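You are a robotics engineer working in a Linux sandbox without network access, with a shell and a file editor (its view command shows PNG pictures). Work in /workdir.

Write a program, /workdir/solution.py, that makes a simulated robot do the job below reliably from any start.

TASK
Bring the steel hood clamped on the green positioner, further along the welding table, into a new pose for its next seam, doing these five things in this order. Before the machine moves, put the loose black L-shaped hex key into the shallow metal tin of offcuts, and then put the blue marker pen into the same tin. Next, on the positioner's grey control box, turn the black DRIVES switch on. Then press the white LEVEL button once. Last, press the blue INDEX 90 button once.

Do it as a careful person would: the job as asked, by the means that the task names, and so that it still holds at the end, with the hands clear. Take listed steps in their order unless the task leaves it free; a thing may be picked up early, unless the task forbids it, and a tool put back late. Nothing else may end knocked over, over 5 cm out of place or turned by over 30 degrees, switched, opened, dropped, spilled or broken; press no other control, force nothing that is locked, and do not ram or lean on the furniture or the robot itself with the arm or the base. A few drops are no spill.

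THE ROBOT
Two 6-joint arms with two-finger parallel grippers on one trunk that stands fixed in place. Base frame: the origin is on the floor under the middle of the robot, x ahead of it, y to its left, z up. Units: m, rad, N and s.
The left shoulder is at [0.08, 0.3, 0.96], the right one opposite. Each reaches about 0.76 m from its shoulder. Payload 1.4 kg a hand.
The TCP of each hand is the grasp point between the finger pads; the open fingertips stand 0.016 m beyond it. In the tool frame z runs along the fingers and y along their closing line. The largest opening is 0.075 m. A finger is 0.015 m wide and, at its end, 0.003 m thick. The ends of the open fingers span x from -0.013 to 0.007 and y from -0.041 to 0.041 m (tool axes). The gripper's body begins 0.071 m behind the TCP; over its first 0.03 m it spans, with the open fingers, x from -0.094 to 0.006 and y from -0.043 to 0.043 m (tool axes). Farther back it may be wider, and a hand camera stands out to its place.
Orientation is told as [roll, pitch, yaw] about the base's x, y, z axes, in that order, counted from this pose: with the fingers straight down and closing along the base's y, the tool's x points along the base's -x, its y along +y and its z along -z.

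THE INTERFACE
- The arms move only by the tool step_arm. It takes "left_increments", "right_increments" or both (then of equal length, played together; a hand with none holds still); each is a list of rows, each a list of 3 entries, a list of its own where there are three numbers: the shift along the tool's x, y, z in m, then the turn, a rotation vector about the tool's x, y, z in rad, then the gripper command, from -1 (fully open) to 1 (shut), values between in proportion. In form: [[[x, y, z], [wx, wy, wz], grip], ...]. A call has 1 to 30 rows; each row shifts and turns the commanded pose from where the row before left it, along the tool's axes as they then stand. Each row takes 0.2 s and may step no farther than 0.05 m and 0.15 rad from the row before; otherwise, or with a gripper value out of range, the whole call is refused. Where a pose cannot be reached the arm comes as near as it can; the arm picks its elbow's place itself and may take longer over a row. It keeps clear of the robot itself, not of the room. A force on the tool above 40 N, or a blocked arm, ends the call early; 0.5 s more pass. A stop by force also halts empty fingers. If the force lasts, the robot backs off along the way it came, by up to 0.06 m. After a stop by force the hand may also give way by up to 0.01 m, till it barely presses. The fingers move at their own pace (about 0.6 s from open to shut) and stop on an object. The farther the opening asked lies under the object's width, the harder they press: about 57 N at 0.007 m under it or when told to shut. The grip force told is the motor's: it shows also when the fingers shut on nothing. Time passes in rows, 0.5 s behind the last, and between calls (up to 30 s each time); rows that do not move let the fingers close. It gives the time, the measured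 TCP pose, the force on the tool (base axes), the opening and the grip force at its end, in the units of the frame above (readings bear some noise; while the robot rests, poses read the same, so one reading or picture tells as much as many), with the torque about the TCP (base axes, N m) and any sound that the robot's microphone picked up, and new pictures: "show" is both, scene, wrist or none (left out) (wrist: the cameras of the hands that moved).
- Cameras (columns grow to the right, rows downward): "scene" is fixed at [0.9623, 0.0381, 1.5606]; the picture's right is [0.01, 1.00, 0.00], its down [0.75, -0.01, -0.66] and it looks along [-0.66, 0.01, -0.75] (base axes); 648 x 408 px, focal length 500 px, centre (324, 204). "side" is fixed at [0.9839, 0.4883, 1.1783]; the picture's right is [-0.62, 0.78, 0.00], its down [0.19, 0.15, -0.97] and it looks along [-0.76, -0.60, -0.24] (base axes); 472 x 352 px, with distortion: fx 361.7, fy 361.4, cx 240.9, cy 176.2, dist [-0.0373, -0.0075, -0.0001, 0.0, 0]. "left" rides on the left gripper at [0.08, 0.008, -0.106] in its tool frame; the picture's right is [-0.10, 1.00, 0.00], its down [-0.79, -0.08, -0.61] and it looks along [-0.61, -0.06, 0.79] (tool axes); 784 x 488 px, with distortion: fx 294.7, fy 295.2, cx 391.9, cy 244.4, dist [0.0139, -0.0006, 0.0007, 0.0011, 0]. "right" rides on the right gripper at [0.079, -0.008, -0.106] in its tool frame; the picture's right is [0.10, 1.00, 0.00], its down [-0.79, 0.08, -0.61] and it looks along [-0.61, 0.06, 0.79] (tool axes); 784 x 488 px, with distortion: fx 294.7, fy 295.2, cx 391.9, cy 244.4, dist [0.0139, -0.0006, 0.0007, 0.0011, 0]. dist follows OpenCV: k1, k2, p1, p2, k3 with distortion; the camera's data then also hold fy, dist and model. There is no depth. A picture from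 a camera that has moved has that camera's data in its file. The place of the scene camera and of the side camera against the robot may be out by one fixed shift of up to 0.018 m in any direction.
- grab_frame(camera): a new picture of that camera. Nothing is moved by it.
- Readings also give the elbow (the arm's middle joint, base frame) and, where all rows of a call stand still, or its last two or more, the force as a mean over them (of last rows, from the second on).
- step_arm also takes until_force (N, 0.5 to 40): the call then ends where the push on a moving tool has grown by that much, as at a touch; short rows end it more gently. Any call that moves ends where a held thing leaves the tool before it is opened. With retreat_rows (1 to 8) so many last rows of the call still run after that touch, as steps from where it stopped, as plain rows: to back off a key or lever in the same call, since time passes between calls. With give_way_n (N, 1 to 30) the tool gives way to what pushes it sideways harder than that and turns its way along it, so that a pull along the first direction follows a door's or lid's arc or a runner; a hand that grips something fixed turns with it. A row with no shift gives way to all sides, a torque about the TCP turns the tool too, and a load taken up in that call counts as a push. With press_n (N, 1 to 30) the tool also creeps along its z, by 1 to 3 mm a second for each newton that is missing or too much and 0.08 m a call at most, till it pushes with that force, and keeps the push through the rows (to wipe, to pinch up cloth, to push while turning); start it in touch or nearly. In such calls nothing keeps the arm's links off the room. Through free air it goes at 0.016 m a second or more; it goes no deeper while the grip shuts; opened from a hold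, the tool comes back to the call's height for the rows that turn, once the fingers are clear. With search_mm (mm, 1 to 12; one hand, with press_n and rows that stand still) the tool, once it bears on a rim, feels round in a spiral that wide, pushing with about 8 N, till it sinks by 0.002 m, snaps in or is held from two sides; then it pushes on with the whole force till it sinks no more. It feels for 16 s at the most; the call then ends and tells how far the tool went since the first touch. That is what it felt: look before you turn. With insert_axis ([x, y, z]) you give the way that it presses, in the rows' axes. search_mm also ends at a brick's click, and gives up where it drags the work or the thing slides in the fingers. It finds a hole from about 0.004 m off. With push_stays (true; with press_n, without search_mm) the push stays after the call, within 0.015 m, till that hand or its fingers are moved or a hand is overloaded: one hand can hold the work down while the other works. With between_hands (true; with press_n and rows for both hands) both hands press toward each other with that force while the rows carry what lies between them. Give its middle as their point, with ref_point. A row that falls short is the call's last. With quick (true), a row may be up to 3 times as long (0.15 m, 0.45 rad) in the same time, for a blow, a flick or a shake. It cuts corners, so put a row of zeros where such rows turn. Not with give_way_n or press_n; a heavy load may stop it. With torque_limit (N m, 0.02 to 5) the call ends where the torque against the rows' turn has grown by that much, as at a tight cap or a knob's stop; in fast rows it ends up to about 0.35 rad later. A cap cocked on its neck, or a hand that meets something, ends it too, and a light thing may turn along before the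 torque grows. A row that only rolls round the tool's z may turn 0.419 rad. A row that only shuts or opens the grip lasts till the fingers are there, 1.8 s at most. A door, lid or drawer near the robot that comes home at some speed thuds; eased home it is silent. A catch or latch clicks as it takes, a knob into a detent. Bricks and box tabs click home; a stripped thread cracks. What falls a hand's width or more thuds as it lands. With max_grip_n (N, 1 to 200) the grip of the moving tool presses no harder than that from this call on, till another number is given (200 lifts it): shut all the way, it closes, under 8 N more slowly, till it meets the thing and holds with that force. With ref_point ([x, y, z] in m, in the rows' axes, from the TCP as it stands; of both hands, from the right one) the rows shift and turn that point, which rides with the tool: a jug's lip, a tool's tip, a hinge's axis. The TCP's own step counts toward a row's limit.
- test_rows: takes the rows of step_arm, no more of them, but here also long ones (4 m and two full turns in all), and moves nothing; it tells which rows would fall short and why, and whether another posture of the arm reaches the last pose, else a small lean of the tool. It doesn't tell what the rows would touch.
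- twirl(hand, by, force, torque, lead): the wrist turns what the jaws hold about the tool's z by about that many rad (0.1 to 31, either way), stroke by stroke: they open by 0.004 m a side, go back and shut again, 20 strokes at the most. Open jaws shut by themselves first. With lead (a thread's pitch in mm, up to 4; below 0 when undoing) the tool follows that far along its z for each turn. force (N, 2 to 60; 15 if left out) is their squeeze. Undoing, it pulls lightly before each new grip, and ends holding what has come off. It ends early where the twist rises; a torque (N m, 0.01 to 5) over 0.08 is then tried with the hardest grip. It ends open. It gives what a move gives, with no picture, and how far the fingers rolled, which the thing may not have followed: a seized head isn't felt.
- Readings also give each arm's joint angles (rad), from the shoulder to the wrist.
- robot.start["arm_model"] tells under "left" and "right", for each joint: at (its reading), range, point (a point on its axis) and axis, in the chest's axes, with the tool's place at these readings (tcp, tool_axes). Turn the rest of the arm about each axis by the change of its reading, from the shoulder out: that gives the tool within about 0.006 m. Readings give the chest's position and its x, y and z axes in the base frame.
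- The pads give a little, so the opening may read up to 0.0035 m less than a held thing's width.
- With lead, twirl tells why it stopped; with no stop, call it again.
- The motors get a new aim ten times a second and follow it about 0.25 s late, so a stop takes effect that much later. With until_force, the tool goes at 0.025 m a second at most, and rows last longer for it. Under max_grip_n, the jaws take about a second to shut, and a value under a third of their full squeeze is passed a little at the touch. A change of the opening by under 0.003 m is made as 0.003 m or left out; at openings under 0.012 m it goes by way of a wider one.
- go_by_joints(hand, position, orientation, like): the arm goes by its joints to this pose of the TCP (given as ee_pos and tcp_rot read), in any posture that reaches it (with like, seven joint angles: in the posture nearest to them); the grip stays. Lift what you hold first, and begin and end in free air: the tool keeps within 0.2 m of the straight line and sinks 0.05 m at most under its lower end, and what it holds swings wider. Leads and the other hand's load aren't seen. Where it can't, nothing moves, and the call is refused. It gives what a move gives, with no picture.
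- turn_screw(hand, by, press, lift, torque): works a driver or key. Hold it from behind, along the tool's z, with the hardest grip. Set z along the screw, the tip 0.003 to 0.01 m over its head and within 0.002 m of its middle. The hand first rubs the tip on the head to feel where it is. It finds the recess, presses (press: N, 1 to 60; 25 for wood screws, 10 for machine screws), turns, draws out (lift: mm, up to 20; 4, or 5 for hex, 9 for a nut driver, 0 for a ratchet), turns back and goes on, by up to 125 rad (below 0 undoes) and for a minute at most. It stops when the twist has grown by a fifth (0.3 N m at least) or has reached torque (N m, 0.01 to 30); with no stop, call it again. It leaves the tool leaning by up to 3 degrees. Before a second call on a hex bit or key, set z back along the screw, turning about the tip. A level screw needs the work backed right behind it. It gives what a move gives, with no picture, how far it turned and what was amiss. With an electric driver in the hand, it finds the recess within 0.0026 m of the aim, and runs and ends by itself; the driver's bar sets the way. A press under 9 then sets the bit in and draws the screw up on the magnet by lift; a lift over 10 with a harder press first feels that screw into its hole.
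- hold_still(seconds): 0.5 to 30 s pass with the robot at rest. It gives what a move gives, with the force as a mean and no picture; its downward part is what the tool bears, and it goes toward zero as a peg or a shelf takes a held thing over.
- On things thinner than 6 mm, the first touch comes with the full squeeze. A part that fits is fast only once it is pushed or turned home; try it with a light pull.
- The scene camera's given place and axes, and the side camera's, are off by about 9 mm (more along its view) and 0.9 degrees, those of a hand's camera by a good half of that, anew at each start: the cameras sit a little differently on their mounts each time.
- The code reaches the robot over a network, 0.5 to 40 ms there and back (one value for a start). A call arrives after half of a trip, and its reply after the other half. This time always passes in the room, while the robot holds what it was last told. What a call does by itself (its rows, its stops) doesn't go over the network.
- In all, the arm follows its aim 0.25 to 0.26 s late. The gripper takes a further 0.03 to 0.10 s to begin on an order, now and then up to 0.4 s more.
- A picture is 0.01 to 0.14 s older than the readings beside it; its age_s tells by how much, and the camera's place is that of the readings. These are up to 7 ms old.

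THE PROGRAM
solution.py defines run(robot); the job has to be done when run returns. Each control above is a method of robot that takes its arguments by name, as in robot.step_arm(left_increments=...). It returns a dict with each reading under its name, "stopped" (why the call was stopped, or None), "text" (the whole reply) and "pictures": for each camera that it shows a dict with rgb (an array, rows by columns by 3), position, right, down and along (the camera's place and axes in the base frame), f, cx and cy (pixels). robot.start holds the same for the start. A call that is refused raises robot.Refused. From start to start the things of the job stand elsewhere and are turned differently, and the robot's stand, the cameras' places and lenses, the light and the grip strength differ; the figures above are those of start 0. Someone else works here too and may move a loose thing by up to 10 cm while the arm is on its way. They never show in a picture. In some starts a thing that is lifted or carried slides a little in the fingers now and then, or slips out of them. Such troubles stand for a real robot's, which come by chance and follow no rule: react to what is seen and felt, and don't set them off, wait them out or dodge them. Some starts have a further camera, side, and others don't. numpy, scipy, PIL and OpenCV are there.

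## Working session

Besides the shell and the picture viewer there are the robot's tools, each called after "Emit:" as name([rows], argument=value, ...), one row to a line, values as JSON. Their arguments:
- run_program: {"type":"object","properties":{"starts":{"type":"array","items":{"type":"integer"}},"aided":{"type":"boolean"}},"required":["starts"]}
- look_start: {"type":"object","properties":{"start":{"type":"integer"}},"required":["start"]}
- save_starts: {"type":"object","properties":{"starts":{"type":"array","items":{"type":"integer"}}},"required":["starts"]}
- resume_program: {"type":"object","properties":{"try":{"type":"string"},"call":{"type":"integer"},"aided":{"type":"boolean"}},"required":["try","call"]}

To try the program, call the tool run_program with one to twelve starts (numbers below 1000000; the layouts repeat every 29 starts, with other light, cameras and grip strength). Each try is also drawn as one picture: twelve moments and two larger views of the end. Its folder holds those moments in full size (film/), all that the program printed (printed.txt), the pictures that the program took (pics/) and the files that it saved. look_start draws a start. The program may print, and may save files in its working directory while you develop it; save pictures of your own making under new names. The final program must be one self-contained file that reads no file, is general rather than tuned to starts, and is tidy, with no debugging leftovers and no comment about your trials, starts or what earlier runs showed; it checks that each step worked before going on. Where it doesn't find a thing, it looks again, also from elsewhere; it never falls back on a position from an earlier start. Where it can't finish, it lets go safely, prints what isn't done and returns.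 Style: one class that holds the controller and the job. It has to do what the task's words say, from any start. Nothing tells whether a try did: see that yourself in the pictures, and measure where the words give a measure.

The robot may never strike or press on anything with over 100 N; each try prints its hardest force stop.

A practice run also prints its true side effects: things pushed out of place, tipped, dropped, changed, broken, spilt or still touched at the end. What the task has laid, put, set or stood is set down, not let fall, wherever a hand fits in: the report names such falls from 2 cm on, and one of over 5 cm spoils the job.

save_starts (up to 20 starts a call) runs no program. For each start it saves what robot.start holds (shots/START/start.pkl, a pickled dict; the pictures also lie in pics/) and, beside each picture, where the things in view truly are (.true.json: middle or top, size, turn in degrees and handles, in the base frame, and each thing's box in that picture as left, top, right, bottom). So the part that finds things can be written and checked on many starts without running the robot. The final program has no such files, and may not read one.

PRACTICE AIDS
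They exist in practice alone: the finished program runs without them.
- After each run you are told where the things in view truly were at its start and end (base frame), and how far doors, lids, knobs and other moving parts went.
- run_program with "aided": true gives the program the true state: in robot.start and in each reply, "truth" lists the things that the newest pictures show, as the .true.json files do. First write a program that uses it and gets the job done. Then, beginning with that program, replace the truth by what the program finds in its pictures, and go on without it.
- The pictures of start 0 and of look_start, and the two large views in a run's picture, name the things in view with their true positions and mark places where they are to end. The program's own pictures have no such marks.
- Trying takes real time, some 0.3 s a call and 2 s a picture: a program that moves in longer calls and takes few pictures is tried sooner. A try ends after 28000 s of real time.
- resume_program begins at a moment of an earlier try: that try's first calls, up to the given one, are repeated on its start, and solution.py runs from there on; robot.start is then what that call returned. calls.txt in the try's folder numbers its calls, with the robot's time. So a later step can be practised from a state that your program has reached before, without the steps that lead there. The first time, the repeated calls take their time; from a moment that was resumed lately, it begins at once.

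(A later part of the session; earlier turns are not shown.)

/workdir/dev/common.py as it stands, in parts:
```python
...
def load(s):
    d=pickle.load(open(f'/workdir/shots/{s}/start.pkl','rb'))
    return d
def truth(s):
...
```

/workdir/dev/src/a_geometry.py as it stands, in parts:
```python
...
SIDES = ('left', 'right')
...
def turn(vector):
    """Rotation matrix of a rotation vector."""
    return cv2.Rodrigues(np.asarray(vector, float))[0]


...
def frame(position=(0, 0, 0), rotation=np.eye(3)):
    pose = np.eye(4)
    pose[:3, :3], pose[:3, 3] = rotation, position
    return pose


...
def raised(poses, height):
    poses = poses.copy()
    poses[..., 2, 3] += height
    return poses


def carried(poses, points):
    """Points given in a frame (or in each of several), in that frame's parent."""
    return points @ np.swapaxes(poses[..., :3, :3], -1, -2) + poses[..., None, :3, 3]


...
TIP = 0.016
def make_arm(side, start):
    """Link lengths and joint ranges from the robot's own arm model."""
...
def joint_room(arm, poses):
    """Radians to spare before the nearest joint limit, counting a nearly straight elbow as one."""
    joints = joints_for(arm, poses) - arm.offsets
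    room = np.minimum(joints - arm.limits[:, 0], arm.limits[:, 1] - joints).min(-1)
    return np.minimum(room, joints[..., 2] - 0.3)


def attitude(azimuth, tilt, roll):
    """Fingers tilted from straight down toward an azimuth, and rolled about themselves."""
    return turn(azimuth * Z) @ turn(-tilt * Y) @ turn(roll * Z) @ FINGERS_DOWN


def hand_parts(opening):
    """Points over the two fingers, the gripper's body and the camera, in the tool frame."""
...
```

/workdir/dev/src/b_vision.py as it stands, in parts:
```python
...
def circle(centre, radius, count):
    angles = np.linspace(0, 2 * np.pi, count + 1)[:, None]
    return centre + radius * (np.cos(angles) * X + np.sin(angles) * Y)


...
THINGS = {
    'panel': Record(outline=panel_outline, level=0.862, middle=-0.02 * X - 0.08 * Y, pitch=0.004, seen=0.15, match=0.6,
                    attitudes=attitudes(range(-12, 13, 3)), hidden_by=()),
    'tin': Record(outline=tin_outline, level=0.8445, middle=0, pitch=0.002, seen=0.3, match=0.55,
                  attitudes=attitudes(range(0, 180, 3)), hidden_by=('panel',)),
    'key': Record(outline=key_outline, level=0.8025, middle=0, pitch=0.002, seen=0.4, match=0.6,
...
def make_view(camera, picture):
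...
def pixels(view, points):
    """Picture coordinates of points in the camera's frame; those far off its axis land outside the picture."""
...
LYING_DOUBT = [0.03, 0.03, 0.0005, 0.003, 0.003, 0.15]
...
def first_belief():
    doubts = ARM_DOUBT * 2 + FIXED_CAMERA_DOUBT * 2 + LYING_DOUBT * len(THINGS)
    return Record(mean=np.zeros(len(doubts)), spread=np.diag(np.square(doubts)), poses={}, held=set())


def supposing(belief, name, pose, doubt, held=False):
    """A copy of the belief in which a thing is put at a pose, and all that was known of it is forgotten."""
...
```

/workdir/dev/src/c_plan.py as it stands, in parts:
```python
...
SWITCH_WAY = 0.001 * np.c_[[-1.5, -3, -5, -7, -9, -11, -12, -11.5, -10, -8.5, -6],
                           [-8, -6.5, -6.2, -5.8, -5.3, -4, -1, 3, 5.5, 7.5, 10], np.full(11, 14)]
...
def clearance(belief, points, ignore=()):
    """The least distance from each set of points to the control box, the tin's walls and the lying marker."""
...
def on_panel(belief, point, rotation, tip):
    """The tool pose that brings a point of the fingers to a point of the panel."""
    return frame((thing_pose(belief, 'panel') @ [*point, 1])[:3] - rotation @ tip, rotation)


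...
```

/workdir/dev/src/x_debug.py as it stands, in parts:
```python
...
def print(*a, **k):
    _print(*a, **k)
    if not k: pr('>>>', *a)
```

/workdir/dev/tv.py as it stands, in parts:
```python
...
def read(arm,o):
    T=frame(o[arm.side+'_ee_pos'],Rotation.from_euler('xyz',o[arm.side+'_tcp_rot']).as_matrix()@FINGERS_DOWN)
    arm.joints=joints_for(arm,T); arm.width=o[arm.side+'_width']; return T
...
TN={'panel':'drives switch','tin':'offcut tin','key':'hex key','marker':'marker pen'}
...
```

```bash
cd /workdir; cat dev/src/d_job.py
```

```text
# ---------------------------------------------------------------------------------------------------- the job

TRANSIT_FLOOR = 0.848
WORK_AREA, PANEL_AREA = (0.2, 0.72, -0.42, 0.45), (0.5, 0.86, -0.26, 0.3)
DISPLAY = np.mgrid[-0.011:0.0231:0.001, -0.148:-0.0539:0.001, :1].reshape(3, 35, 95).transpose(1, 2, 0)


def around(point, span):
    return point[0] - span, point[0] + span, point[1] - span, point[1] + span


def alike(first, second, least):
    return np.corrcoef(first.ravel(), second.ravel())[0, 1] > least


class Job:
    """The controller of both arms, and the five steps. A setback is raised as RuntimeError."""

    def __init__(self, robot):
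        self.robot = robot
        self.arms = {side: make_arm(side, robot.start) for side in SIDES}
        self.belief = first_belief()
        self.clicks = 0
        self.read(robot.start)
        for arm in self.arms.values():
            arm.command = tool_pose(arm, arm.joints)

    # ------------------------------------------------------------------------------------------------ moving

    def read(self, reply):
        self.reply = reply
        self.clicks += any(line.startswith('heard') and 'click' in line for line in reply['text'].splitlines())
        for side, arm in self.arms.items():
            rotation = Rotation.from_euler('xyz', reply[f'{side}_tcp_rot']).as_matrix() @ FINGERS_DOWN
            arm.joints = joints_for(arm, frame(reply[f'{side}_ee_pos'], rotation))
            arm.width = reply[f'{side}_width']

    def believe(self, belief):
        self.belief = belief
        for side, arm in self.arms.items():
            arm.offsets = belief.mean[SLOTS[side][:6]]

    def where(self, name):
        return thing_pose(self.belief, name)

    @staticmethod
    def tool(arm):
        return tool_pose(arm, arm.joints + arm.offsets)

    def play(self, arm, commands):
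        """Sends commanded poses as rows."""
        rows, grip = [], float(np.clip(1 - 2 * arm.opening / WIDEST, -1, 1))
        for command in commands:
            step = inv(arm.command) @ command
            shift, twist = step[:3, 3], turn_vector(step[:3, :3])
            count = int(max(norm(shift) / 0.048, norm(twist) / 0.145)) + 1
            rows += [[(shift @ turn(twist * done / count) / count).tolist(), (twist / count).tolist(), grip]
                     for done in range(count)]
            arm.command = command
        for first in range(0, len(rows), 30):
            self.read(self.robot.step_arm(**{f'{arm.side}_increments': rows[first:first + 30]}))
            if self.reply['stopped'] or 'out of reach' in self.reply['text']:
                arm.command = tool_pose(arm, arm.joints)
                raise RuntimeError(f"the {arm.side} arm stopped early ({self.reply['stopped'] or 'out of reach'})")

    def follow(self, arm, path, in_air=True):
        """Runs through corrected joint angles, each joint led by the lag that friction gives it in that direction."""
        goals, commands = np.array(path) - arm.offsets, []
        for before, goal in zip([arm.joints, *goals], goals):
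            arm.rising = np.where(abs(goal - before) > 0.001, goal > before, arm.rising)
            commands.append(tool_pose(arm, goal + arm.lead[arm.rising, range(6)]))
        self.play(arm, commands)
        if in_air:
            arm.lead[arm.rising, range(6)] += np.clip(goals[-1] - arm.joints, -0.02, 0.02) * [.8, .8, .6, .6, .7, .7]
            arm.lead = np.clip(arm.lead, -0.06, 0.06)

    def line(self, arm, goal, pace=0.012):
        """Joint angles along the straight way from the tool to a goal, at most a pace apart."""
        start = self.tool(arm)
        change = np.r_[goal[:3, 3] - start[:3, 3], turn_vector(goal[:3, :3] @ start[:3, :3].T)]
        count = int(max(norm(change[:3]), 0.2 * norm(change[3:])) / pace) + 1
        return joints_for(arm, np.array([nudged(start, change * (done + 1) / count) for done in range(count)]))

    def move(self, arm, goal, tolerance):
        """Goes straight to a pose, then corrects until the fingertips are there within a tolerance."""
        for _ in range(8):
            self.follow(arm, self.line(arm, goal, 0.008))
            tool = self.tool(arm)
            miss = norm(((goal - tool) @ [0, 0, TIP, 1])[:3] * [1, 1, 0.6])
            if miss < tolerance and norm(turn_vector(goal[:3, :3] @ tool[:3, :3].T)) < 12 * tolerance:
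                return
            if miss > 0.02:
                raise RuntimeError(f'the {arm.side} arm is held up')

    def rise(self, arm, height):
        self.follow(arm, self.line(arm, raised(self.tool(arm), height)), in_air=False)

    def grip(self, arm, opening):
        if arm.opening != opening:
            arm.opening = opening
            self.play(arm, [arm.command] * 2)

    def bulk(self, arm):
        """Points over the hand and what it holds, in the tool frame."""
        load = [carried(self.where(arm.load), BODIES[arm.load])] if arm.load else []
        return np.vstack([*hand_parts(max(arm.width, arm.opening)), *load])

    def travel(self, arm, goal, margin=0.025):
        """Goes to a pose by the joints, lifted at the shoulder as far as it takes to pass over everything."""
        start, end, bulk = arm.joints + arm.offsets, joints_for(arm, goal), self.bulk(arm)
        for lift in np.arange(0, 0.5, 0.03):
            corners, path = [start, start - lift * np.eye(6)[1], end - lift * np.eye(6)[1], end], [start]
            for a, b in zip(corners, corners[1:]):
                count = int(np.ceil(norm((b - a) * [0.6, 0.6, 0.4, 0.3, 0.3, 0.25]) / 0.03))
                path += list(np.linspace(a, b, count + 1)[1:])
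            points = carried(np.array([tool_pose(arm, joints) for joints in path]), bulk)
            gaps = np.minimum(clearance(self.belief, points), points[..., 2].min(1) - TRANSIT_FLOOR)
            ramp = 0.015 * np.arange(len(gaps))
            if (gaps > np.minimum(margin, np.minimum(gaps[0] + ramp, gaps[-1] + ramp[::-1])) - 0.003).all():
                return self.follow(arm, path[1:] or path)
        raise RuntimeError(f'the {arm.side} arm finds no clear way')

    def park(self, but=None):
        """Takes the hands out of the way, to either side."""
        for arm in self.arms.values():
            azimuth = 0.6 * np.sign(arm.base[1])
            goal = frame(arm.base + turn(azimuth * Z) @ [0.25, 0, 0.02], attitude(azimuth, 0.1, 0))
            if arm is not but and not arm.load and norm(goal[:3, 3] - self.tool(arm)[:3, 3]) > 0.05:
                self.travel(arm, goal, margin=0.05)

    def approach(self, arm, name, plan, heights):
        """Comes down over a goal in stages, looking at the thing from each and planning anew. Gives the goal."""
        goal = plan()
        for height in heights:
            if height == heights[0]:
                self.travel(arm, raised(goal, height))
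            else:
                self.move(arm, raised(goal, height), 0.003)
            if not self.track(self.look(arm), name):
                raise RuntimeError(f'the {name} is not where it was')
            before, goal = goal, plan()
            if norm(goal[:3, 3] - before[:3, 3]) > 0.025 or norm(turn_vector(goal[:3, :3] @ before[:3, :3].T)) > 0.25:
                raise RuntimeError(f'the {name} has moved')
        return goal

    # ------------------------------------------------------------------------------------------------ seeing

    def picture(self, camera):
        return self.robot.grab_frame(camera=camera)['pictures'][camera]

    def hiding(self, view, names):
        """The view with the named things masked out where they are believed to be."""
        for name in names:
            if name in self.belief.poses:
                relative = inv(camera_pose(view, self.belief.mean, name in self.belief.held)) @ self.where(name)
                view = without(view, carried(relative, BODIES[name]))
        return view

    def adopt(self, name, fits, least_seen):
        """Believes the first of some fits that is beyond doubt, or else the best that is good enough."""
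        least, best = THINGS[name].match, None
        for belief, fit in fits:
            if fit.match > least and fit.seen > least_seen and fit.strain < 6:
                least, best = fit.match, belief
                if least > THINGS[name].match + 0.17:
                    break
        if best:
            self.believe(best)
        return bool(best)

    def fits_nearby(self, view, name):
        """Fits of a thing that start at and round the place where it is believed to be."""
        if name in self.belief.poses:
            in_tin = name in LOOSE and over_tin(self.belief, self.where(name)[None, :3, 3])
            view = self.hiding(view, () if in_tin or name in self.belief.held else THINGS[name].hidden_by)
            belief = loosened(self.belief, SLOTS[name], PLACE_DOUBT)
            for seed in [np.zeros(3), *circle(0, 0.006, 5)[1:], *circle(0, 0.013, 9)[1:]]:
                yield fit_outline(belief, view, name, WIDE_SEARCH[2:], seed)

    def fits_within(self, view, name, area):
        """Fits of a thing at the likeliest places in an area, on the table and then in or on the tin."""
        thing, camera = THINGS[name], camera_pose(view, self.belief.mean)
        searches = [(self.hiding(view, thing.hidden_by), area, 0, LYING_DOUBT)]
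        if name in LOOSE:
            searches += [(view, around(self.where('tin')[:3, 3], 0.07), height, TUMBLED_DOUBT)
                         for height in (0.012, 0.028, 0.045)]
        for masked, region, height, doubt in searches:
            for error in (0, -0.008, 0.008, -0.016, 0.016) if view.arm and not view.arm.has_seen else (0,):
                for pose in propose(masked, camera, thing, region, thing.level + height + error, 2 if height else 5):
                    belief = supposing(self.belief, name, raised(pose, -error), doubt)
                    yield fit_outline(belief, masked, name, WIDE_SEARCH[2:] if view.arm else NEAR_SEARCH)

    def track(self, view, name, point=None):
        """Finds a thing in a hand's picture: where it is believed to be, or else round there or round a point."""
        area = around(self.where(name)[:3, 3] if point is None else point, 0.14)
        fits = chain(self.fits_nearby(view, name), self.fits_within(view, name, area))
        found = self.adopt(name, fits, THINGS[name].seen)
        view.arm.has_seen |= found
        return found

    def look(self, arm):
        """A picture from a hand at rest, in which the panel, the tin and the hand's load are checked in passing."""
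        self.belief = loosened(self.belief, SLOTS[arm.side][:6], POSTURE_DOUBT)
        view = hand_view(self.belief, arm, self.picture(arm.side))
        if arm.load:
            self.check_load(arm)
            self.believe(supposing(self.belief, arm.load, self.where(arm.load), HELD_DOUBT, held=True))
            self.adopt(arm.load, self.fits_nearby(view, arm.load), 0.2)
            view = self.hiding(view, [arm.load])
        return view

    def look_at(self, arm, point):
        """Takes a picture of a point from the viewpoint that is most nearly overhead."""
        self.park(but=arm)
        sight = unit(np.array([-0.25, 0, 1]))
        options = list(product(np.radians(range(-5, 70, 5)), np.radians(range(-100, 101, 25)), (0.25, 0.33)))
        rotations = [attitude(heading(point - arm.base), tilt, roll) for tilt, roll, _ in options]
        poses = np.array([frame(point - rotation @ (MOUNTS[arm.side] + distance * sight), rotation)
                          for rotation, (_, _, distance) in zip(rotations, options)])
        short = np.maximum(0.94 - carried(poses, self.bulk(arm))[..., 2].min(1), 0)
        poses[:, 2, 3] += short
        costs = (rated(self.belief, arm, poses, arm.opening, 0) + np.arccos(-poses[:, 2, :3] @ sight) + 5 * short
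                 + 0.1 * norm(joints_for(arm, poses) - arm.joints, axis=1) + 3 * np.array(options)[:, 2])
        if costs.min() == np.inf:
            raise RuntimeError(f'the {arm.side} arm has no viewpoint')
        self.travel(arm, poses[costs.argmin()], margin=0.04)
        return self.look(arm)

    def places_to_look(self, name):
        """Where a thing was last, then where the fixed cameras suggest, then all over the table."""
        area = PANEL_AREA if name == 'panel' else WORK_AREA
        if name in self.belief.poses:
            yield self.where(name)[:3, 3]
        self.park()
        for camera in ('scene', 'side'):
            if camera in self.robot.start['pictures']:
                fits = self.fits_within(make_view(camera, self.picture(camera)), name, area)
                for belief, fit in sorted(fits, key=lambda pair: -pair[1].match * min(pair[1].seen, 0.5))[:2]:
                    if fit.match > THINGS[name].match - 0.1:
                        yield thing_pose(belief, name)[:3, 3]
        for y, x in product(np.arange(area[2] + 0.1, area[3], 0.17), np.arange(area[0] + 0.1, area[1] - 0.05, 0.15)):
            yield np.array([x, y, THINGS[name].level])

    def find(self, name, arm=None):
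        """Looks for a thing until a hand's camera has it. Gives that arm."""
        for point in self.places_to_look(name):
            looker = arm or self.arms['left' if point[1] > 0.06 else 'right']
            view = self.look_at(looker, point + THINGS[name].middle)
            if self.track(view, name, point):
                for other in {'panel', 'tin'} - {name}:
                    self.adopt(other, self.fits_nearby(view, other), 0.4)
                return looker
        raise RuntimeError(f'the {name} is nowhere to be seen')

    def survey(self):
        """Finds how each hand's camera sits, from the outline of its open fingers; then the panel and the tin."""
        for arm in self.arms.values():
            view = hand_view(self.belief, arm, self.picture(arm.side))
            belief = supposing(self.belief, 'fingers', frame(), [1e-4] * 6, held=True)
            if not self.adopt('fingers', [fit_outline(belief, view, 'fingers', WIDE_SEARCH)], 0.5):
                self.park()
                raise RuntimeError(f'the {arm.side} camera does not make out its fingers')
        self.find('panel')
        self.find('tin')
        return True

    def display(self, arm):
        """The panel's display, straightened, once it has stopped changing."""
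        self.find('panel', arm)
        latest = None
        for _ in range(12):
            view, earlier = self.look(arm), latest
            if not self.track(view, 'panel'):
                raise RuntimeError('the panel is out of sight')
            relative = inv(camera_pose(view, self.belief.mean)) @ self.where('panel')
            latest = cv2.GaussianBlur(sample(view.channels[..., GREY], pixels(view, carried(relative, DISPLAY))), (0, 0), 1)
            if np.ptp(latest) < 70:
                return None
            if earlier is not None and alike(earlier, latest, 0.97):
                return latest
            self.read(self.robot.hold_still(seconds=1.5))
        raise RuntimeError('the positioner does not come to rest')

    # ------------------------------------------------------------------------------------------------ handling

    def let_go(self, arm, pose, doubt):
        name, arm.load = arm.load, None
        self.believe(supposing(self.belief, name, pose, doubt))

    def check_load(self, arm):
        """Raises a setback if the fingers have lost their load, which is then sought under the hand."""
        name = arm.load
        if name and not LOOSE[name].widths[0] < arm.width < LOOSE[name].widths[1]:
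            pose = self.tool(arm) @ self.where(name)
            flat = turn(heading(pose[:3, 0]) * Z) @ turn(np.pi * X * (pose[2, 2] < 0))
            self.let_go(arm, frame([*pose[:2, 3], THINGS[name].level], flat), LYING_DOUBT)
            self.grip(arm, LOOSE[name].opening)
            raise RuntimeError(f'the {name} is not in the fingers')

    def touch_down(self, arm, goal):
        """Sinks from just above a goal until the fingertips bear on what is under them."""
        self.move(arm, raised(goal, 0.014), 0.0015)
        for depth in (0.004, 0.009, 0.014):
            self.follow(arm, self.line(arm, raised(goal, -depth), 0.008), in_air=False)
            if self.tool(arm)[2, 3] < goal[2, 3] - 0.0005:
                break

    def pick(self, arm, name, grasp):
        self.grip(arm, LOOSE[name].opening)
        goal = self.approach(arm, name, lambda: grasp_pose(self.belief, name, grasp), (0.07, 0.028))
        self.touch_down(arm, goal)
        arm.load, arm.picked_at = name, goal
        self.believe(supposing(self.belief, name, inv(goal) @ self.where(name), HELD_DOUBT, held=True))
        self.grip(arm, 0)
        self.check_load(arm)
        self.rise(arm, 0.075)
        self.look(arm)

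    def release(self, arm, doubt):
        self.check_load(arm)
        self.let_go(arm, raised(self.tool(arm) @ self.where(arm.load), -0.003), doubt)
        self.grip(arm, arm.width + 0.012)
        self.rise(arm, 0.06)

    def put_back(self, arm):
        self.travel(arm, raised(arm.picked_at, 0.06))
        self.move(arm, raised(arm.picked_at, 0.004), 0.003)
        self.release(arm, TUMBLED_DOUBT)

    def place(self, arm):
        def plan():
            poses, costs = placings(self.belief, arm, arm.load, self.where(arm.load))
            if costs.min() == np.inf:
                self.put_back(arm)
                raise RuntimeError('this grasp does not reach into the tin')
            return poses[(costs + 0.5 * norm(joints_for(arm, poses) - arm.joints, axis=1)).argmin()]

        goal = self.approach(arm, 'tin', plan, (0.075, 0.045))
        self.move(arm, raised(goal, 0.04), 0.0015)
        self.move(arm, goal, 0.003)
        if self.tool(arm)[2, 3] > goal[2, 3] + 0.012:
            raise RuntimeError(f'the {arm.load} does not go into the tin')
        self.release(arm, TUMBLED_DOUBT)

    def put_away(self, name):
        """One round toward having a thing in the tin; true once it is seen to lie there."""
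        arm = next((arm for arm in self.arms.values() if arm.load), None)
        if arm:
            self.check_load(arm)
            self.find('tin', arm)
        else:
            looker = self.find(name)
            body = carried(self.where(name), BODIES[name])
            if over_tin(self.belief, body) and body[:, 2].mean() < THINGS['tin'].level - 0.01:
                return True
            arm, grasp = best_grasp(self.belief, list(self.arms.values()), name)
            if arm is not looker:
                self.find(name, arm)
                arm, grasp = best_grasp(self.belief, [arm], name)
            self.pick(arm, name, grasp)
        self.place(arm)
        return False

    # ------------------------------------------------------------------------------------------------ the controls

    def switch_on(self):
        """Pushes the switch's tail round with the shut fingers; true once the display is lit."""
        stances = np.radians(list(product(range(10, 41, 5), range(0, 68, 3), (-100, -90, -80))))
        costs = abs(stances - [0.5, 0, -np.pi / 2]) @ [0.5, 1, 0.5]
        arm, rotation = best_stance(self.belief, list(self.arms.values()), SWITCH_WAY[0], stances, costs, ['switch'])
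        if self.display(arm) is not None:
            return True
        axes = turn(heading(self.where('panel')[:3, 3] - arm.base) * Z)
        way = [lambda point=point: on_panel(self.belief, point, rotation, PUSHING_EDGE) for point in SWITCH_WAY]
        self.grip(arm, 0)
        start = self.approach(arm, 'panel', lambda: nudged(way[0](), np.r_[axes @ [0, -0.016, 0.003], 0, 0, 0]),
                              (0.06, 0.025))
        self.move(arm, start, 0.0015)
        self.play(arm, [tool_pose(arm, joints_for(arm, arm.command) + 0.035 * np.eye(6)[0])])
        hold, wind = joints_for(arm, arm.command) - joints_for(arm, way[0]()), np.zeros(3)
        for goal, point in zip(way[1:], SWITCH_WAY[1:]):
            clicks = self.clicks
            for _ in range(4):
                self.play(arm, [tool_pose(arm, joints_for(arm, nudged(goal(), np.r_[axes @ wind, 0, 0, 0])) + hold)])
                miss = ((goal() - self.tool(arm)) @ [*PUSHING_EDGE, 1])[:3] @ axes
                wind += np.clip(miss * [0.7, 2, 0.7], -0.008, 0.008)
                wind = np.clip(wind, [-0.008, -0.01, -0.01], [0.008, 0.04, 0.005])
                if self.clicks > clicks or abs(miss[0]) < 0.002 and (miss[1] < 0.002 or wind[1] == 0.04):
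                    break
            if self.clicks > clicks and point[1] > -0.005:
                break
        self.follow(arm, self.line(arm, nudged(self.tool(arm), np.r_[-0.005, -0.005, 0.004, 0, 0, 0])), in_air=False)
        self.rise(arm, 0.05)
        return False

    def press(self, button, digits):
        """Presses a button unless it has clicked already; true once its digits on the display have changed."""
        arm = self.arms['left' if self.where('panel')[1, 3] + button.place[1] > 0 else 'right']
        outward = unit(((self.where('panel') @ [*button.place, 1])[:3] - arm.base) * [1, 1, 0])
        shown = self.display(arm)
        if shown is None:
            raise RuntimeError('the display is dark')
        if button.shown is None:
            button.shown, button.clicks = shown, self.clicks
        if not alike(shown[:, digits], button.shown[:, digits], 0.8):
            return True
        if self.clicks > button.clicks:
            raise RuntimeError('the button has clicked, but the display has not changed')
        stances = np.radians(list(product((-15, 0, 15), range(0, 62, 3), range(-110, 111, 10))))
        costs = abs(stances - [0, 0, np.pi / 2]) @ [0.5, 2, 0.1]
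        _, rotation = best_stance(self.belief, [arm], button.place + 0.002 * Z, stances + heading(outward) * X, costs,
                                  ['buttons'])
        tip = np.average(tip_corners(0), 0, np.exp((TIP - tip_corners(0) @ rotation[2]) / 0.001))
        self.grip(arm, 0)
        goal = self.approach(arm, 'panel', lambda: on_panel(self.belief, button.place - 0.002 * outward, rotation, tip),
                             (0.05, 0.02))
        self.move(arm, raised(goal, 0.008), 0.0015)
        if self.clicks == button.clicks:
            button.depth += 0.008
            pushes = [nudged(raised(goal, -0.004), np.r_[-depth * (Z + 0.3 * outward), 0, 0, 0])
                      for depth in np.linspace(0, button.depth, 3)]
            self.follow(arm, joints_for(arm, np.array(pushes)), in_air=False)
        self.follow(arm, self.line(arm, raised(goal, 0.04), 0.02), in_air=False)
        return False

    # ------------------------------------------------------------------------------------------------ the whole

    def back_off(self):
        """Lifts any hand that is low down straight up."""
        for arm in self.arms.values():
            low = 0.9 - carried(self.tool(arm), self.bulk(arm))[:, 2].min()
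            if low > 0.01:
                self.rise(arm, low)

    def insist(self, step, rounds):
        """Repeats a step until it reports that its result has been seen."""
        for _ in range(rounds):
            try:
                self.back_off()
                if step():
                    return True
            except RuntimeError as setback:
                print(f'Setback: {setback}.')
        return False

    def withdraw(self):
        for arm in self.arms.values():
            self.check_load(arm)
            if arm.load:
                self.put_back(arm)
        self.park()
        return True

    def run(self):
        level, index = (Record(place=place, shown=None, depth=0.024) for place in (LEVEL_BUTTON, INDEX_BUTTON))
        steps = [('find the control box and the tin', self.survey, 3),
                 ('put the hex key into the tin', lambda: self.put_away('key'), 12),
                 ('put the marker pen into the tin', lambda: self.put_away('marker'), 12),
                 ('turn the DRIVES switch on', self.switch_on, 8),
                 ('press LEVEL', lambda: self.press(level, np.s_[48:]), 6),
                 ('press INDEX 90', lambda: self.press(index, np.s_[:48]), 6)]
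        while steps and self.insist(*steps[0][1:]):
            steps.pop(0)
        undone = [text for text, _, _ in steps] + ([] if self.insist(self.withdraw, 3) else ['take the hands clear'])
        print(f"Not done: {'; '.join(undone)}." if undone else 'All five steps are done.')


def run(robot):
    Job(robot).run()
```

```bash
cd /workdir; cat dev/src/x_debug.py; cat dev/tv.py; cat dev/common.py; cat dev/e_knob3.py
```

```text
import pickle, time
np.set_printoptions(precision=4, suppress=True, linewidth=200)
TN = {'panel': 'drives switch', 'tin': 'offcut tin', 'key': 'hex key', 'marker': 'marker pen'}
def pr(*a):
    with open('trace.txt', 'a') as f: print(*a, file=f)
def truth_of(job, name):
    return next((t for t in getattr(job, 'truth', None) or [] if t['name'] == name), None)
def extra(reply):
    return [l[:150] for l in reply['text'].split('\n') if l and not l.startswith(('left', 'right', 't:', 'chest'))]
LOOKS = [0]
def _picture(self, camera):
    g = self.robot.grab_frame(camera=camera); self.truth = g.get('truth'); LOOKS[0] += 1
    p = g['pictures'][camera]
    with open('look%03d.pkl' % LOOKS[0], 'wb') as f:
        pickle.dump(dict(camera=camera, belief=self.belief, arm=self.arms.get(camera), picture=p, truth=self.truth), f)
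    return p
Job.picture = _picture
def wrap(name, after=None, before=None):
    old = getattr(Job, name)
    def new(self, *a, **k):
        if before: before(self, *a, **k)
        r = old(self, *a, **k)
        if after: after(self, r, *a, **k)
        return r
    setattr(Job, name, new)
_adopt = Job.adopt
def adopt(self, name, fits, least):
    seen = []; t0 = time.process_time()
    def spy():
        for b, f in fits:
            seen.append((b, f)); yield b, f
    ok = _adopt(self, name, spy(), least)
    if seen:
        f = next((f for b, f in seen if b is self.belief), None) or max((f for b, f in seen), key=lambda f: f.match)
        P = self.where(name) if name in self.belief.poses else frame(); t = truth_of(self, TN.get(name))
        pr('   %s L%d %s%s n%d seen %.2f match %.2f strain %.1f' % ('ok' if ok else 'NO', LOOKS[0], name, '(held)' * (name in self.belief.held), len(seen), f.seen, f.match, f.strain),
           (P[:3, 3] * 1e3).round(1), np.degrees(Rotation.from_matrix(P[:3, :3]).as_euler('xyz')).round(), t and (t['centre'], t.get('yaw')), '%.1fs' % (time.process_time() - t0))
    return ok
Job.adopt = adopt
def said(self, r, reply):
    if extra(reply): pr('   t %.1f' % reply['t'], extra(reply))
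wrap('read', said)
for n in ('find', 'put_away', 'switch_on', 'press', 'place', 'put_back', 'release'):
    wrap(n, before=lambda self, *a, n=n, **k: pr('%.1f' % self.reply['t'], n, [getattr(x, 'side', x) for x in a if isinstance(x, str) or hasattr(x, 'side')]))
wrap('pick', before=lambda self, arm, name, g: pr('%.1f pick' % self.reply['t'], arm.side, name, g[0][0], np.degrees(g[1:]).round()))
wrap('grip', lambda self, r, arm, o: pr('   grip %.3f -> %.4f' % (o, arm.width)))
wrap('touch_down', lambda self, r, arm, g: pr('   touch', ((self.tool(arm) - g)[:3, 3] * 1e3).round(1), self.reply[arm.side + '_wrist_force']))
CALLS = [0]
wrap('play', lambda *a: CALLS.__setitem__(0, CALLS[0] + 1))
wrap('move', lambda self, r, arm, g, tol: pr('   move x%d' % CALLS[0], ((self.tool(arm) - g)[:3, 3] * 1e3).round(1), 'elbow %.2f' % arm.joints[2]), lambda *a: CALLS.__setitem__(0, 0))
wrap('display', lambda self, r, arm: pr('   display', None if r is None else round(float(np.ptp(r))), [(truth_of(self, n) or {}).get('now') for n in ('drives switch',)]))
_alike = alike
def alike(a, b, least):
    pr('   alike %.3f > %.2f' % (np.corrcoef(a.ravel(), b.ravel())[0, 1], least)); return _alike(a, b, least)
_print = print
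def print(*a, **k):
    _print(*a, **k)
    if not k: pr('>>>', *a)
import sys,time
exec(open('/workdir/dev/src/a_geometry.py').read()+open('/workdir/dev/src/b_vision.py').read()+open('/workdir/dev/src/c_plan.py').read()+open('/workdir/dev/src/d_job.py').read())
from common import load,truth,montage,getlog
np.set_printoptions(precision=4,suppress=True,linewidth=170)
def read(arm,o):
    T=frame(o[arm.side+'_ee_pos'],Rotation.from_euler('xyz',o[arm.side+'_tcp_rot']).as_matrix()@FINGERS_DOWN)
    arm.joints=joints_for(arm,T); arm.width=o[arm.side+'_width']; return T
def draw(view,belief,names,scale=1,mask=True):
    im=np.clip(view.rgb,0,255).astype(np.uint8).copy()
    if mask: im[view.clear<0.5]=im[view.clear<0.5]*[1,.75,.75]
    im=cv2.resize(im,None,fx=scale,fy=scale,interpolation=cv2.INTER_CUBIC)
    for name in names:
        rel=inv(camera_pose(view,belief.mean,name in belief.held))@thing_pose(belief,name); E=THINGS[name].outline(inv(rel)[:3,3]); t=trace_edges(view,rel,E,3,name!='fingers')
        for u,s,g in zip(pixels(view,carried(rel,E[:,:3])),t.seen,t.found&(abs(t.shift)<1.1)):
            cv2.circle(im,tuple(((u+.5)*scale).astype(int).tolist()),1 if scale>1 else 0,(0,255,0) if g else (255,0,0) if s else (0,0,255),-1)
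    return im
TN={'panel':'drives switch','tin':'offcut tin','key':'hex key','marker':'marker pen'}
import pickle,glob
def looks(run):
    return [pickle.load(open(f,'rb')) for f in sorted(glob.glob(f'/workdir/runs/{run}/look*.pkl'))]
def wire(im,view,belief,name,lines,scale,col=(255,255,0)):
    rel=inv(camera_pose(view,belief.mean,name in belief.held))@thing_pose(belief,name)
    for L in lines:
        u=(pixels(view,carried(rel,np.array(L)))+.5)*scale
        cv2.polylines(im,[(u*16).astype(np.int32)],False,col,1,cv2.LINE_AA,4)
    return im
def knobwire(theta=0):
    R=turn(np.radians(45-theta)*Z); c=np.array([[1,1],[1,-1],[-1,-1],[-1,1],[1,1]])*[.016,.0045]
    lo=np.c_[c,np.full(5,.006)]@R.T; hi=np.c_[c,np.full(5,.026)]@R.T
    return [lo,hi]+[[a,b] for a,b in zip(lo,hi)]+[circle(0*Z,.0165,40),circle(.006*Z,.0165,40)]
import pickle, json, numpy as np, cv2, glob, os
def load(s):
    d=pickle.load(open(f'/workdir/shots/{s}/start.pkl','rb'))
    return d
def truth(s):
    T={}
    for c in ['scene','left','right','side']:
        p=f'/workdir/shots/{s}/pics/000_{c}.true.json'
        if os.path.exists(p):
            for t in json.load(open(p))['things']:
                n=t['name']
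                if n=='steel offcut':
                    T.setdefault('offcuts',[])
                    if not any(o['centre']==t['centre'] for o in T['offcuts']): T['offcuts'].append(t)
                else: T.setdefault(n,t)
    return T
def montage(ims,cols,path,scale=1):
    h=max(i.shape[0] for i in ims); w=max(i.shape[1] for i in ims)
    rows=(len(ims)+cols-1)//cols
    M=np.zeros((rows*h,cols*w,3),np.uint8)
    for k,i in enumerate(ims):
        M[k//cols*h:k//cols*h+i.shape[0],k%cols*w:k%cols*w+i.shape[1]]=i
    if scale!=1: M=cv2.resize(M,None,fx=scale,fy=scale,interpolation=cv2.INTER_AREA if scale<1 else cv2.INTER_CUBIC)
    cv2.imwrite(path,M[:,:,::-1])
from scipy.spatial.transform import Rotation as Rot
from scipy.optimize import least_squares
np.set_printoptions(precision=4,suppress=True,linewidth=170)
def KD(p):
    return np.array([[p['f'],0,p['cx']],[0,p.get('fy',p['f']),p['cy']],[0,0,1.]]),np.array(p.get('dist',np.zeros(5)),float)
def campose(p):
    R=np.array([p['right'],p['down'],p['along']]).T; u,_,vt=np.linalg.svd(R)
    return np.array(p['position'],float),u@vt
def proj(p,P,pose=None):
    c,R=pose or campose(p); K,D=KD(p); X=(np.atleast_2d(P)-c)@R
    x=X[:,0]/X[:,2];y=X[:,1]/X[:,2];r2=x*x+y*y; k=1+D[0]*r2+D[1]*r2*r2
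    xd=x*k+2*D[2]*x*y+D[3]*(r2+2*x*x); yd=y*k+D[2]*(r2+2*y*y)+2*D[3]*x*y
    return np.c_[K[0,0]*xd+K[0,2],K[1,1]*yd+K[1,2]]
def ray(p,uv,pose=None):
    c,R=pose or campose(p); K,D=KD(p)
    n=cv2.undistortPoints(np.array(uv,float).reshape(-1,1,2),K,D).reshape(-1,2)
    return c,np.c_[n,np.ones(len(n))]@R.T
def onz(p,uv,z,pose=None):
    c,d=ray(p,uv,pose); return c+d*((z-c[2])/d[:,2])[:,None]
def rect(p,x0,x1,y0,y1,z,res,pose=None):
    xs=np.arange(x1,x0,-res); ys=np.arange(y1,y0,-res); X,Y=np.meshgrid(xs,ys,indexing='ij')
    uv=proj(p,np.c_[X.ravel(),Y.ravel(),np.full(X.size,z)],pose).astype(np.float32)
    return cv2.remap(p['rgb'],uv[:,0].reshape(X.shape),uv[:,1].reshape(X.shape),cv2.INTER_CUBIC)
def getlog(r): return pickle.load(open(f'/workdir/runs/{r}/log.pkl','rb'))
def run(robot):
    j = Job(robot)
    for side, arm in j.arms.items():
        j.measure_mount(hand_view(j.belief, arm, robot.start['pictures'][side]))
    view = make_view('scene', robot.start['pictures']['scene'])
    j.accept('panel', j.candidates(view, 'panel', PANEL_AREA))
    j.accept('tin', j.candidates(uncluttered(j.belief, view, ['panel']), 'tin', WORK_AREA))
    for arm in j.arms.values(): j.park(arm)
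    corner = np.array([0.0065, 0, TIP])
    def pose(R, p, tip=corner): return frame(carried(j.where('panel'), np.array([p]))[0] - R @ tip, R)
    opts = list(product(np.radians(range(10, 41, 5)), np.radians(range(0, 66, 3)), np.radians((-100, -90, -80))))
    best = []
    for arm in j.arms.values():
        poses = np.array([pose(attitude(*o), (-0.004, -0.01, 0.013)) for o in opts])
        c = rated(j.belief, arm, poses, 0, 0.03, ['switch']) + np.array([t + 0.5 * abs(a - 0.5) + 0.5 * abs(r + 1.57) for a, t, r in opts])
        pr(arm.side, np.degrees(opts[c.argmin()]), c.min()); best.append((c.min(), arm.side, poses[c.argmin(), :3, :3]))
    _, side, RK = min(best, key=lambda b: b[:2]); arm = j.arms[side]
    view = j.look_at(arm, carried(j.where('panel'), np.array([[-0.04, -0.08, 0]]))[0]); pr(j.track(view, 'panel'), j.where('panel')[:3, 3])
    j.grip(arm, 0)
    tip = lambda c=corner: carried(inv(j.where('panel')) @ j.tool(arm), c[None])[0]
    def report(tag, c=corner, adopt=True, origin=0):
        j.tag = tag; before = copy.deepcopy(j.belief); v = j.look(arm); t0 = tip(c)
        ok = j.track(v, 'panel')
        pr(tag, 't %.1f' % j.reply['t'], 'tip', ((t0 - origin) * 1e3).round(1), ok, ((tip(c) - origin) * 1e3).round(1), j.reply[arm.side + '_wrist_force'], [(truth_of(j.last, n) or {}).get('now') for n in ('drives switch', 'LEVEL button', 'INDEX 90 button')], extra(j.reply))
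        if not adopt: j.believe(before)
    bearing = lambda p: np.arctan2(*(p - arm.base)[1::-1])
    def knob():
        R = RK
        path = np.c_[np.array([(-1.5, -8), (-3, -6.5), (-5, -6.2), (-7, -5.8), (-9, -5.3), (-11, -4), (-12, -1), (-11.5, 3), (-10, 5.5), (-8.5, 7.5), (-6, 10)]) / 1e3, np.full(11, 0.014)]
        az = bearing(j.where('panel')[:3, 3]); axes = turn(az * Z)
        start = path[0] - 0.016 * axes[:, 1] + 0.003 * Z
        j.travel(arm, pose(R, start + 0.06 * Z)); report('hover')
        j.move(arm, pose(R, start + 0.025 * Z), 0.002); report('low')
        j.move(arm, pose(R, start), 0.0015, 0.005); report('start')
        j.play(arm, [tool_pose(arm, joints_for(arm, arm.command) + 0.035 * np.eye(6)[0])]); report('touch', adopt=False)
        offset = joints_for(arm, arm.command) - joints_for(arm, pose(R, path[0])); wind = np.zeros(3)
        for p in path:
            goal = pose(R, p)
            for _ in range(4):
                j.play(arm, [tool_pose(arm, joints_for(arm, nudged(goal, np.r_[axes @ wind, 0, 0, 0])) + offset)])
                miss = (carried(goal, corner[None])[0] - carried(j.tool(arm), corner[None])[0]) @ axes
                report('%s wind %s' % ((p[:2] * 1e3).round(1), (wind * 1e3).round()), adopt=False)
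                wind = np.clip(wind + np.clip(miss * [0.7, 2, 0.7], -0.008, 0.008), [-0.008, -0.01, -0.012], [0.008, 0.04, 0.012])
                if abs(miss[0]) < 0.002 and (miss[1] < 0.002 or wind[1] >= 0.04): break
        back = nudged(j.tool(arm), np.r_[-0.005, -0.005, 0.004, 0, 0, 0])
        j.follow(arm, [joints_for(arm, back)], in_air=False); report('relaxed', adopt=False)
        j.follow(arm, j.line(arm, raised(back, 0.05), 0.01), in_air=False); report('up')
        robot.grab_frame(camera='scene')
    def press(button, kinds):
        az = bearing(j.where('panel')[:3, 3]); c0 = np.array([0, 0, TIP]); out = turn(az * Z) @ X
        opts = list(product(az + np.radians((-15, 0, 15)), np.radians(range(0, 62, 3)), np.radians(range(-110, 111, 10))))
        poses = np.array([pose(attitude(*o), button + 0.002 * Z, c0) for o in opts])
        c = rated(j.belief, arm, poses, 0, 0.03, ['buttons']) + np.array([2 * t + 0.5 * abs(a - az) + 0.1 * abs(r - 1.57) for a, t, r in opts])
        R = poses[c.argmin(), :3, :3]; pr(arm.side, np.degrees(opts[c.argmin()]), c.min())
        corners = np.array([[x, y, TIP] for x in (-0.006, 0.0065) for y in (-0.003, 0.003)]); h = corners @ R[2]
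        w = np.exp(-(h - h.min()) / 0.001); c0 = w @ corners / w.sum()
        aim = button - 0.002 * out
        j.travel(arm, pose(R, aim + 0.05 * Z, c0)); report('bhover', c0, origin=button)
        for kind in kinds:
            j.move(arm, pose(R, aim + 0.018 * Z, c0), 0.002); report('blow', c0, origin=button)
            j.move(arm, pose(R, aim + 0.007 * Z, c0), 0.0015, 0.005); report('bnear', c0, origin=button)
            goal = pose(R, aim - 0.004 * Z, c0)
            if kind == 'j2': path = [joints_for(arm, goal) + k * 0.02 * np.eye(6)[1] for k in range(3)]
            else: path = [joints_for(arm, nudged(goal, np.r_[-k * 0.016 * (Z + kind * out), 0, 0, 0])) for k in range(3)]
            j.follow(arm, path, in_air=False); report('   PRESS %s' % kind, c0, False, button)
            j.follow(arm, j.line(arm, raised(goal, 0.03), 0.02), in_air=False); report('bup', c0, origin=button)
    knob()
    for b in (LEVEL_BUTTON, INDEX_BUTTON):
        press(b, (0.3,))
        for k in range(8):
            j.read(robot.hold_still(seconds=1)); pr(j.reply['t'], extra(j.reply)); robot.grab_frame(camera=arm.side)
    j.park(arm); robot.grab_frame(camera='scene')
```

View /workdir/start0/pics/000_scene.png

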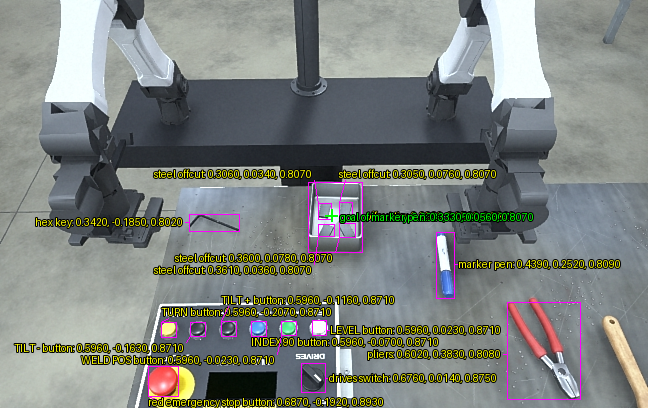

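```bash
cd /workdir/dev; cat > t11.py <<'E'
from tv import *
for s in (5,19,17,6,0):
    d=load(s); T=truth(s); arms=[make_arm(h,d) for h in SIDES]; b=first_belief()
    for n,tn in TN.items():
        t=T[tn]; b=supposing(b,n,frame([*t['centre'][:2],THINGS[n].level],turn(np.radians(t.get('yaw',0) if n!='panel' else 0)*Z)),LYING_DOUBT)
    print(s,T['drives switch']['centre'], arms[0].base, arms[0].links, arms[0].limits.T.round(2).tolist())
    for arm in arms:
        for az in range(-20,50,10):
            out=[]
            for tilt in range(0,75,5):
                P=on_panel(b,SWITCH_WAY[0],attitude(*np.radians([az,tilt,-90])),TIP*Z)
                r=min(joint_room(arm,P),joint_room(arm,raised(P,.03))); g=clearance(b,carried(P,np.vstack(hand_parts(0))),['switch'])
                if r>0.0: out.append('%d:r%.2f,g%.0f'%(tilt,r,g*1e3))
            if out: print('  ',arm.side,az,' '.join(out))
E
python t11.py
```

```text
5 [0.726, 0.114, 0.875] [0.06   0.2999 0.96  ] [0.02   0.264  0.2523 0.0739 0.     0.    ] [[-3.02, -3.11, -0.21, -1.3, -1.54, -2.06], [2.58, 0.49, 2.81, 1.78, 1.54, 2.06]]
   left -20 45:r0.10,g11 50:r0.37,g10 55:r0.49,g2 60:r0.49,g-4 65:r0.49,g-4 70:r0.49,g-9
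   left -10 50:r0.24,g10 55:r0.44,g2 60:r0.59,g-5 65:r0.59,g-6 70:r0.57,g-9
   left 0 55:r0.23,g2 60:r0.42,g-2 65:r0.55,g-3 70:r0.64,g-9
   left 10 60:r0.08,g-5 65:r0.28,g-12 70:r0.41,g-12
19 [0.676, 0.064, 0.875] [0.0601 0.3    0.9599] [0.02   0.264  0.2523 0.074  0.     0.    ] [[-3.02, -3.11, -0.21, -1.3, -1.54, -2.06], [2.58, 0.49, 2.81, 1.78, 1.54, 2.06]]
   left -20 40:r0.19,g11 45:r0.45,g11 50:r0.57,g10 55:r0.56,g2 60:r0.55,g-4 65:r0.54,g-4 70:r0.53,g-9
   left -10 45:r0.29,g11 50:r0.49,g10 55:r0.65,g2 60:r0.67,g-5 65:r0.64,g-6 70:r0.62,g-9
   left 0 50:r0.26,g10 55:r0.46,g2 60:r0.60,g-2 65:r0.70,g-3 70:r0.71,g-9
   left 10 55:r0.10,g2 60:r0.31,g-5 65:r0.46,g-12 70:r0.56,g-12
   left 20 70:r0.18,g-12
   right -10 65:r0.06,g-6 70:r0.13,g-9
   right 0 50:r0.03,g10 55:r0.12,g2 60:r0.16,g-2 65:r0.20,g-3 70:r0.25,g-9
   right 10 50:r0.18,g10 55:r0.27,g2 60:r0.29,g-5 65:r0.32,g-12 70:r0.35,g-12
   right 20 50:r0.18,g10 55:r0.40,g2 60:r0.41,g-5 65:r0.43,g-13 70:r0.44,g-12
   right 30 50:r0.07,g10 55:r0.33,g2 60:r0.50,g-5 65:r0.52,g-11 70:r0.52,g-12
   right 40 55:r0.14,g2 60:r0.35,g-5 65:r0.49,g-7 70:r0.59,g-9
17 [0.726, 0.014, 0.875] [0.06   0.3002 0.96  ] [0.02   0.264  0.2523 0.074  0.     0.    ] [[-3.02, -3.11, -0.21, -1.3, -1.54, -2.06], [2.58, 0.49, 2.81, 1.78, 1.54, 2.06]]
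   left -20 60:r0.26,g-4 65:r0.42,g-4 70:r0.52,g-9
   left -10 65:r0.21,g-6 70:r0.35,g-9
   right -20 70:r0.06,g-9
   right -10 60:r0.09,g-5 65:r0.14,g-6 70:r0.20,g-9
   right 0 55:r0.04,g2 60:r0.24,g-2 65:r0.27,g-3 70:r0.31,g-9
   right 10 55:r0.12,g2 60:r0.34,g-5 65:r0.38,g-12 70:r0.40,g-12
   right 20 55:r0.06,g2 60:r0.30,g-5 65:r0.45,g-13 70:r0.48,g-12
   right 30 60:r0.15,g-5 65:r0.34,g-11 70:r0.45,g-12
   right 40 65:r0.07,g-7 70:r0.25,g-9
6 [0.726, -0.086, 0.875] [0.06   0.2999 0.9599] [0.02   0.264  0.2522 0.074  0.     0.    ] [[-3.02, -3.11, -0.21, -1.3, -1.54, -2.06], [2.58, 0.49, 2.81, 1.78, 1.54, 2.06]]
   right -20 60:r0.04,g-4 65:r0.10,g-4 70:r0.16,g-9
   right -10 45:r0.02,g11 50:r0.14,g10 55:r0.17,g2 60:r0.20,g-5 65:r0.24,g-6 70:r0.28,g-9
   right 0 45:r0.12,g11 50:r0.29,g10 55:r0.31,g2 60:r0.33,g-2 65:r0.35,g-3 70:r0.38,g-9
   right 10 45:r0.08,g11 50:r0.36,g10 55:r0.44,g2 60:r0.45,g-5 65:r0.45,g-12 70:r0.46,g-12
   right 20 50:r0.25,g10 55:r0.46,g2 60:r0.56,g-5 65:r0.55,g-13 70:r0.54,g-12
   right 30 55:r0.28,g2 60:r0.45,g-5 65:r0.58,g-11 70:r0.62,g-12
   right 40 60:r0.18,g-5 65:r0.35,g-7 70:r0.47,g-9
0 [0.676, 0.014, 0.875] [0.0599 0.3001 0.96  ] [0.02   0.264  0.2523 0.074  0.     0.    ] [[-3.02, -3.11, -0.2, -1.3, -1.54, -2.06], [2.58, 0.49, 2.81, 1.78, 1.54, 2.06]]
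   left -20 45:r0.12,g11 50:r0.38,g10 55:r0.56,g2 60:r0.59,g-4 65:r0.58,g-4 70:r0.56,g-9
   left -10 50:r0.16,g10 55:r0.39,g2 60:r0.54,g-5 65:r0.65,g-6 70:r0.65,g-9
   left 0 55:r0.04,g2 60:r0.28,g-2 65:r0.43,g-3 70:r0.54,g-9
   left 10 70:r0.19,g-12
   right -20 70:r0.01,g-9
   right -10 55:r0.01,g2 60:r0.06,g-5 65:r0.11,g-6 70:r0.17,g-9
   right 0 45:r0.12,g11 50:r0.15,g10 55:r0.18,g2 60:r0.21,g-2 65:r0.25,g-3 70:r0.29,g-9
   right 10 45:r0.26,g11 50:r0.30,g10 55:r0.32,g2 60:r0.34,g-5 65:r0.36,g-12 70:r0.38,g-12
   right 20 45:r0.23,g11 50:r0.45,g10 55:r0.45,g2 60:r0.46,g-5 65:r0.46,g-13 70:r0.47,g-12
   right 30 45:r0.07,g11 50:r0.36,g10 55:r0.54,g2 60:r0.57,g-5 65:r0.56,g-11 70:r0.55,g-12
   right 40 50:r0.14,g10 55:r0.37,g2 60:r0.53,g-5 65:r0.64,g-7 70:r0.63,g-9
```

```bash
cd /workdir/dev; ls ../runs; ls ../runs/012*/ | head -30; ls ../runs/012*/film; cat > t12.py <<'E'
from tv import *
d=load(0); arms=[make_arm(h,d) for h in SIDES]
ims=[]
for cam in ('side','scene'):
    v=make_view(cam,d['pictures'][cam]); S=3
    im=cv2.resize(np.clip(v.rgb*1.6,0,255).astype(np.uint8),None,fx=S,fy=S,interpolation=cv2.INTER_CUBIC)
    for arm in arms:
        T=read(arm,d)
        for part,col in zip(hand_parts(.075),[(255,0,0),(0,255,0),(255,255,0),(0,255,255)]):
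            for u in pixels(v,carried(inv(v.given)@T,part)): cv2.circle(im,tuple(((u+.5)*S).astype(int).tolist()),2,col,-1)
    ims.append(im)
cv2.imwrite('z.png',ims[0][200:900,:,::-1])
E
python t12.py
```

```text
003_start0
004_start0
004_start17
004_start9
005_start0
006_start0
007_start0
008_start0
009_start0
010_start0
011_start0
012_start0
calls.txt
film
film.png
look001.pkl
look002.pkl
look003.pkl
look004.pkl
look005.pkl
look006.pkl
look007.pkl
look008.pkl
look009.pkl
look010.pkl
look011.pkl
look012.pkl
look013.pkl
look014.pkl
look015.pkl
look016.pkl
look017.pkl
look018.pkl
look019.pkl
look020.pkl
look021.pkl
look022.pkl
look023.pkl
look024.pkl
look025.pkl
look026.pkl
look027.pkl
00_0s.png
01_17s.png
02_26s.png
03_37s.png
04_48s.png
05_51s.png
06_63s.png
07_69s.png
08_80s.png
09_93s.png
10_101s.png
11_103s.png
```

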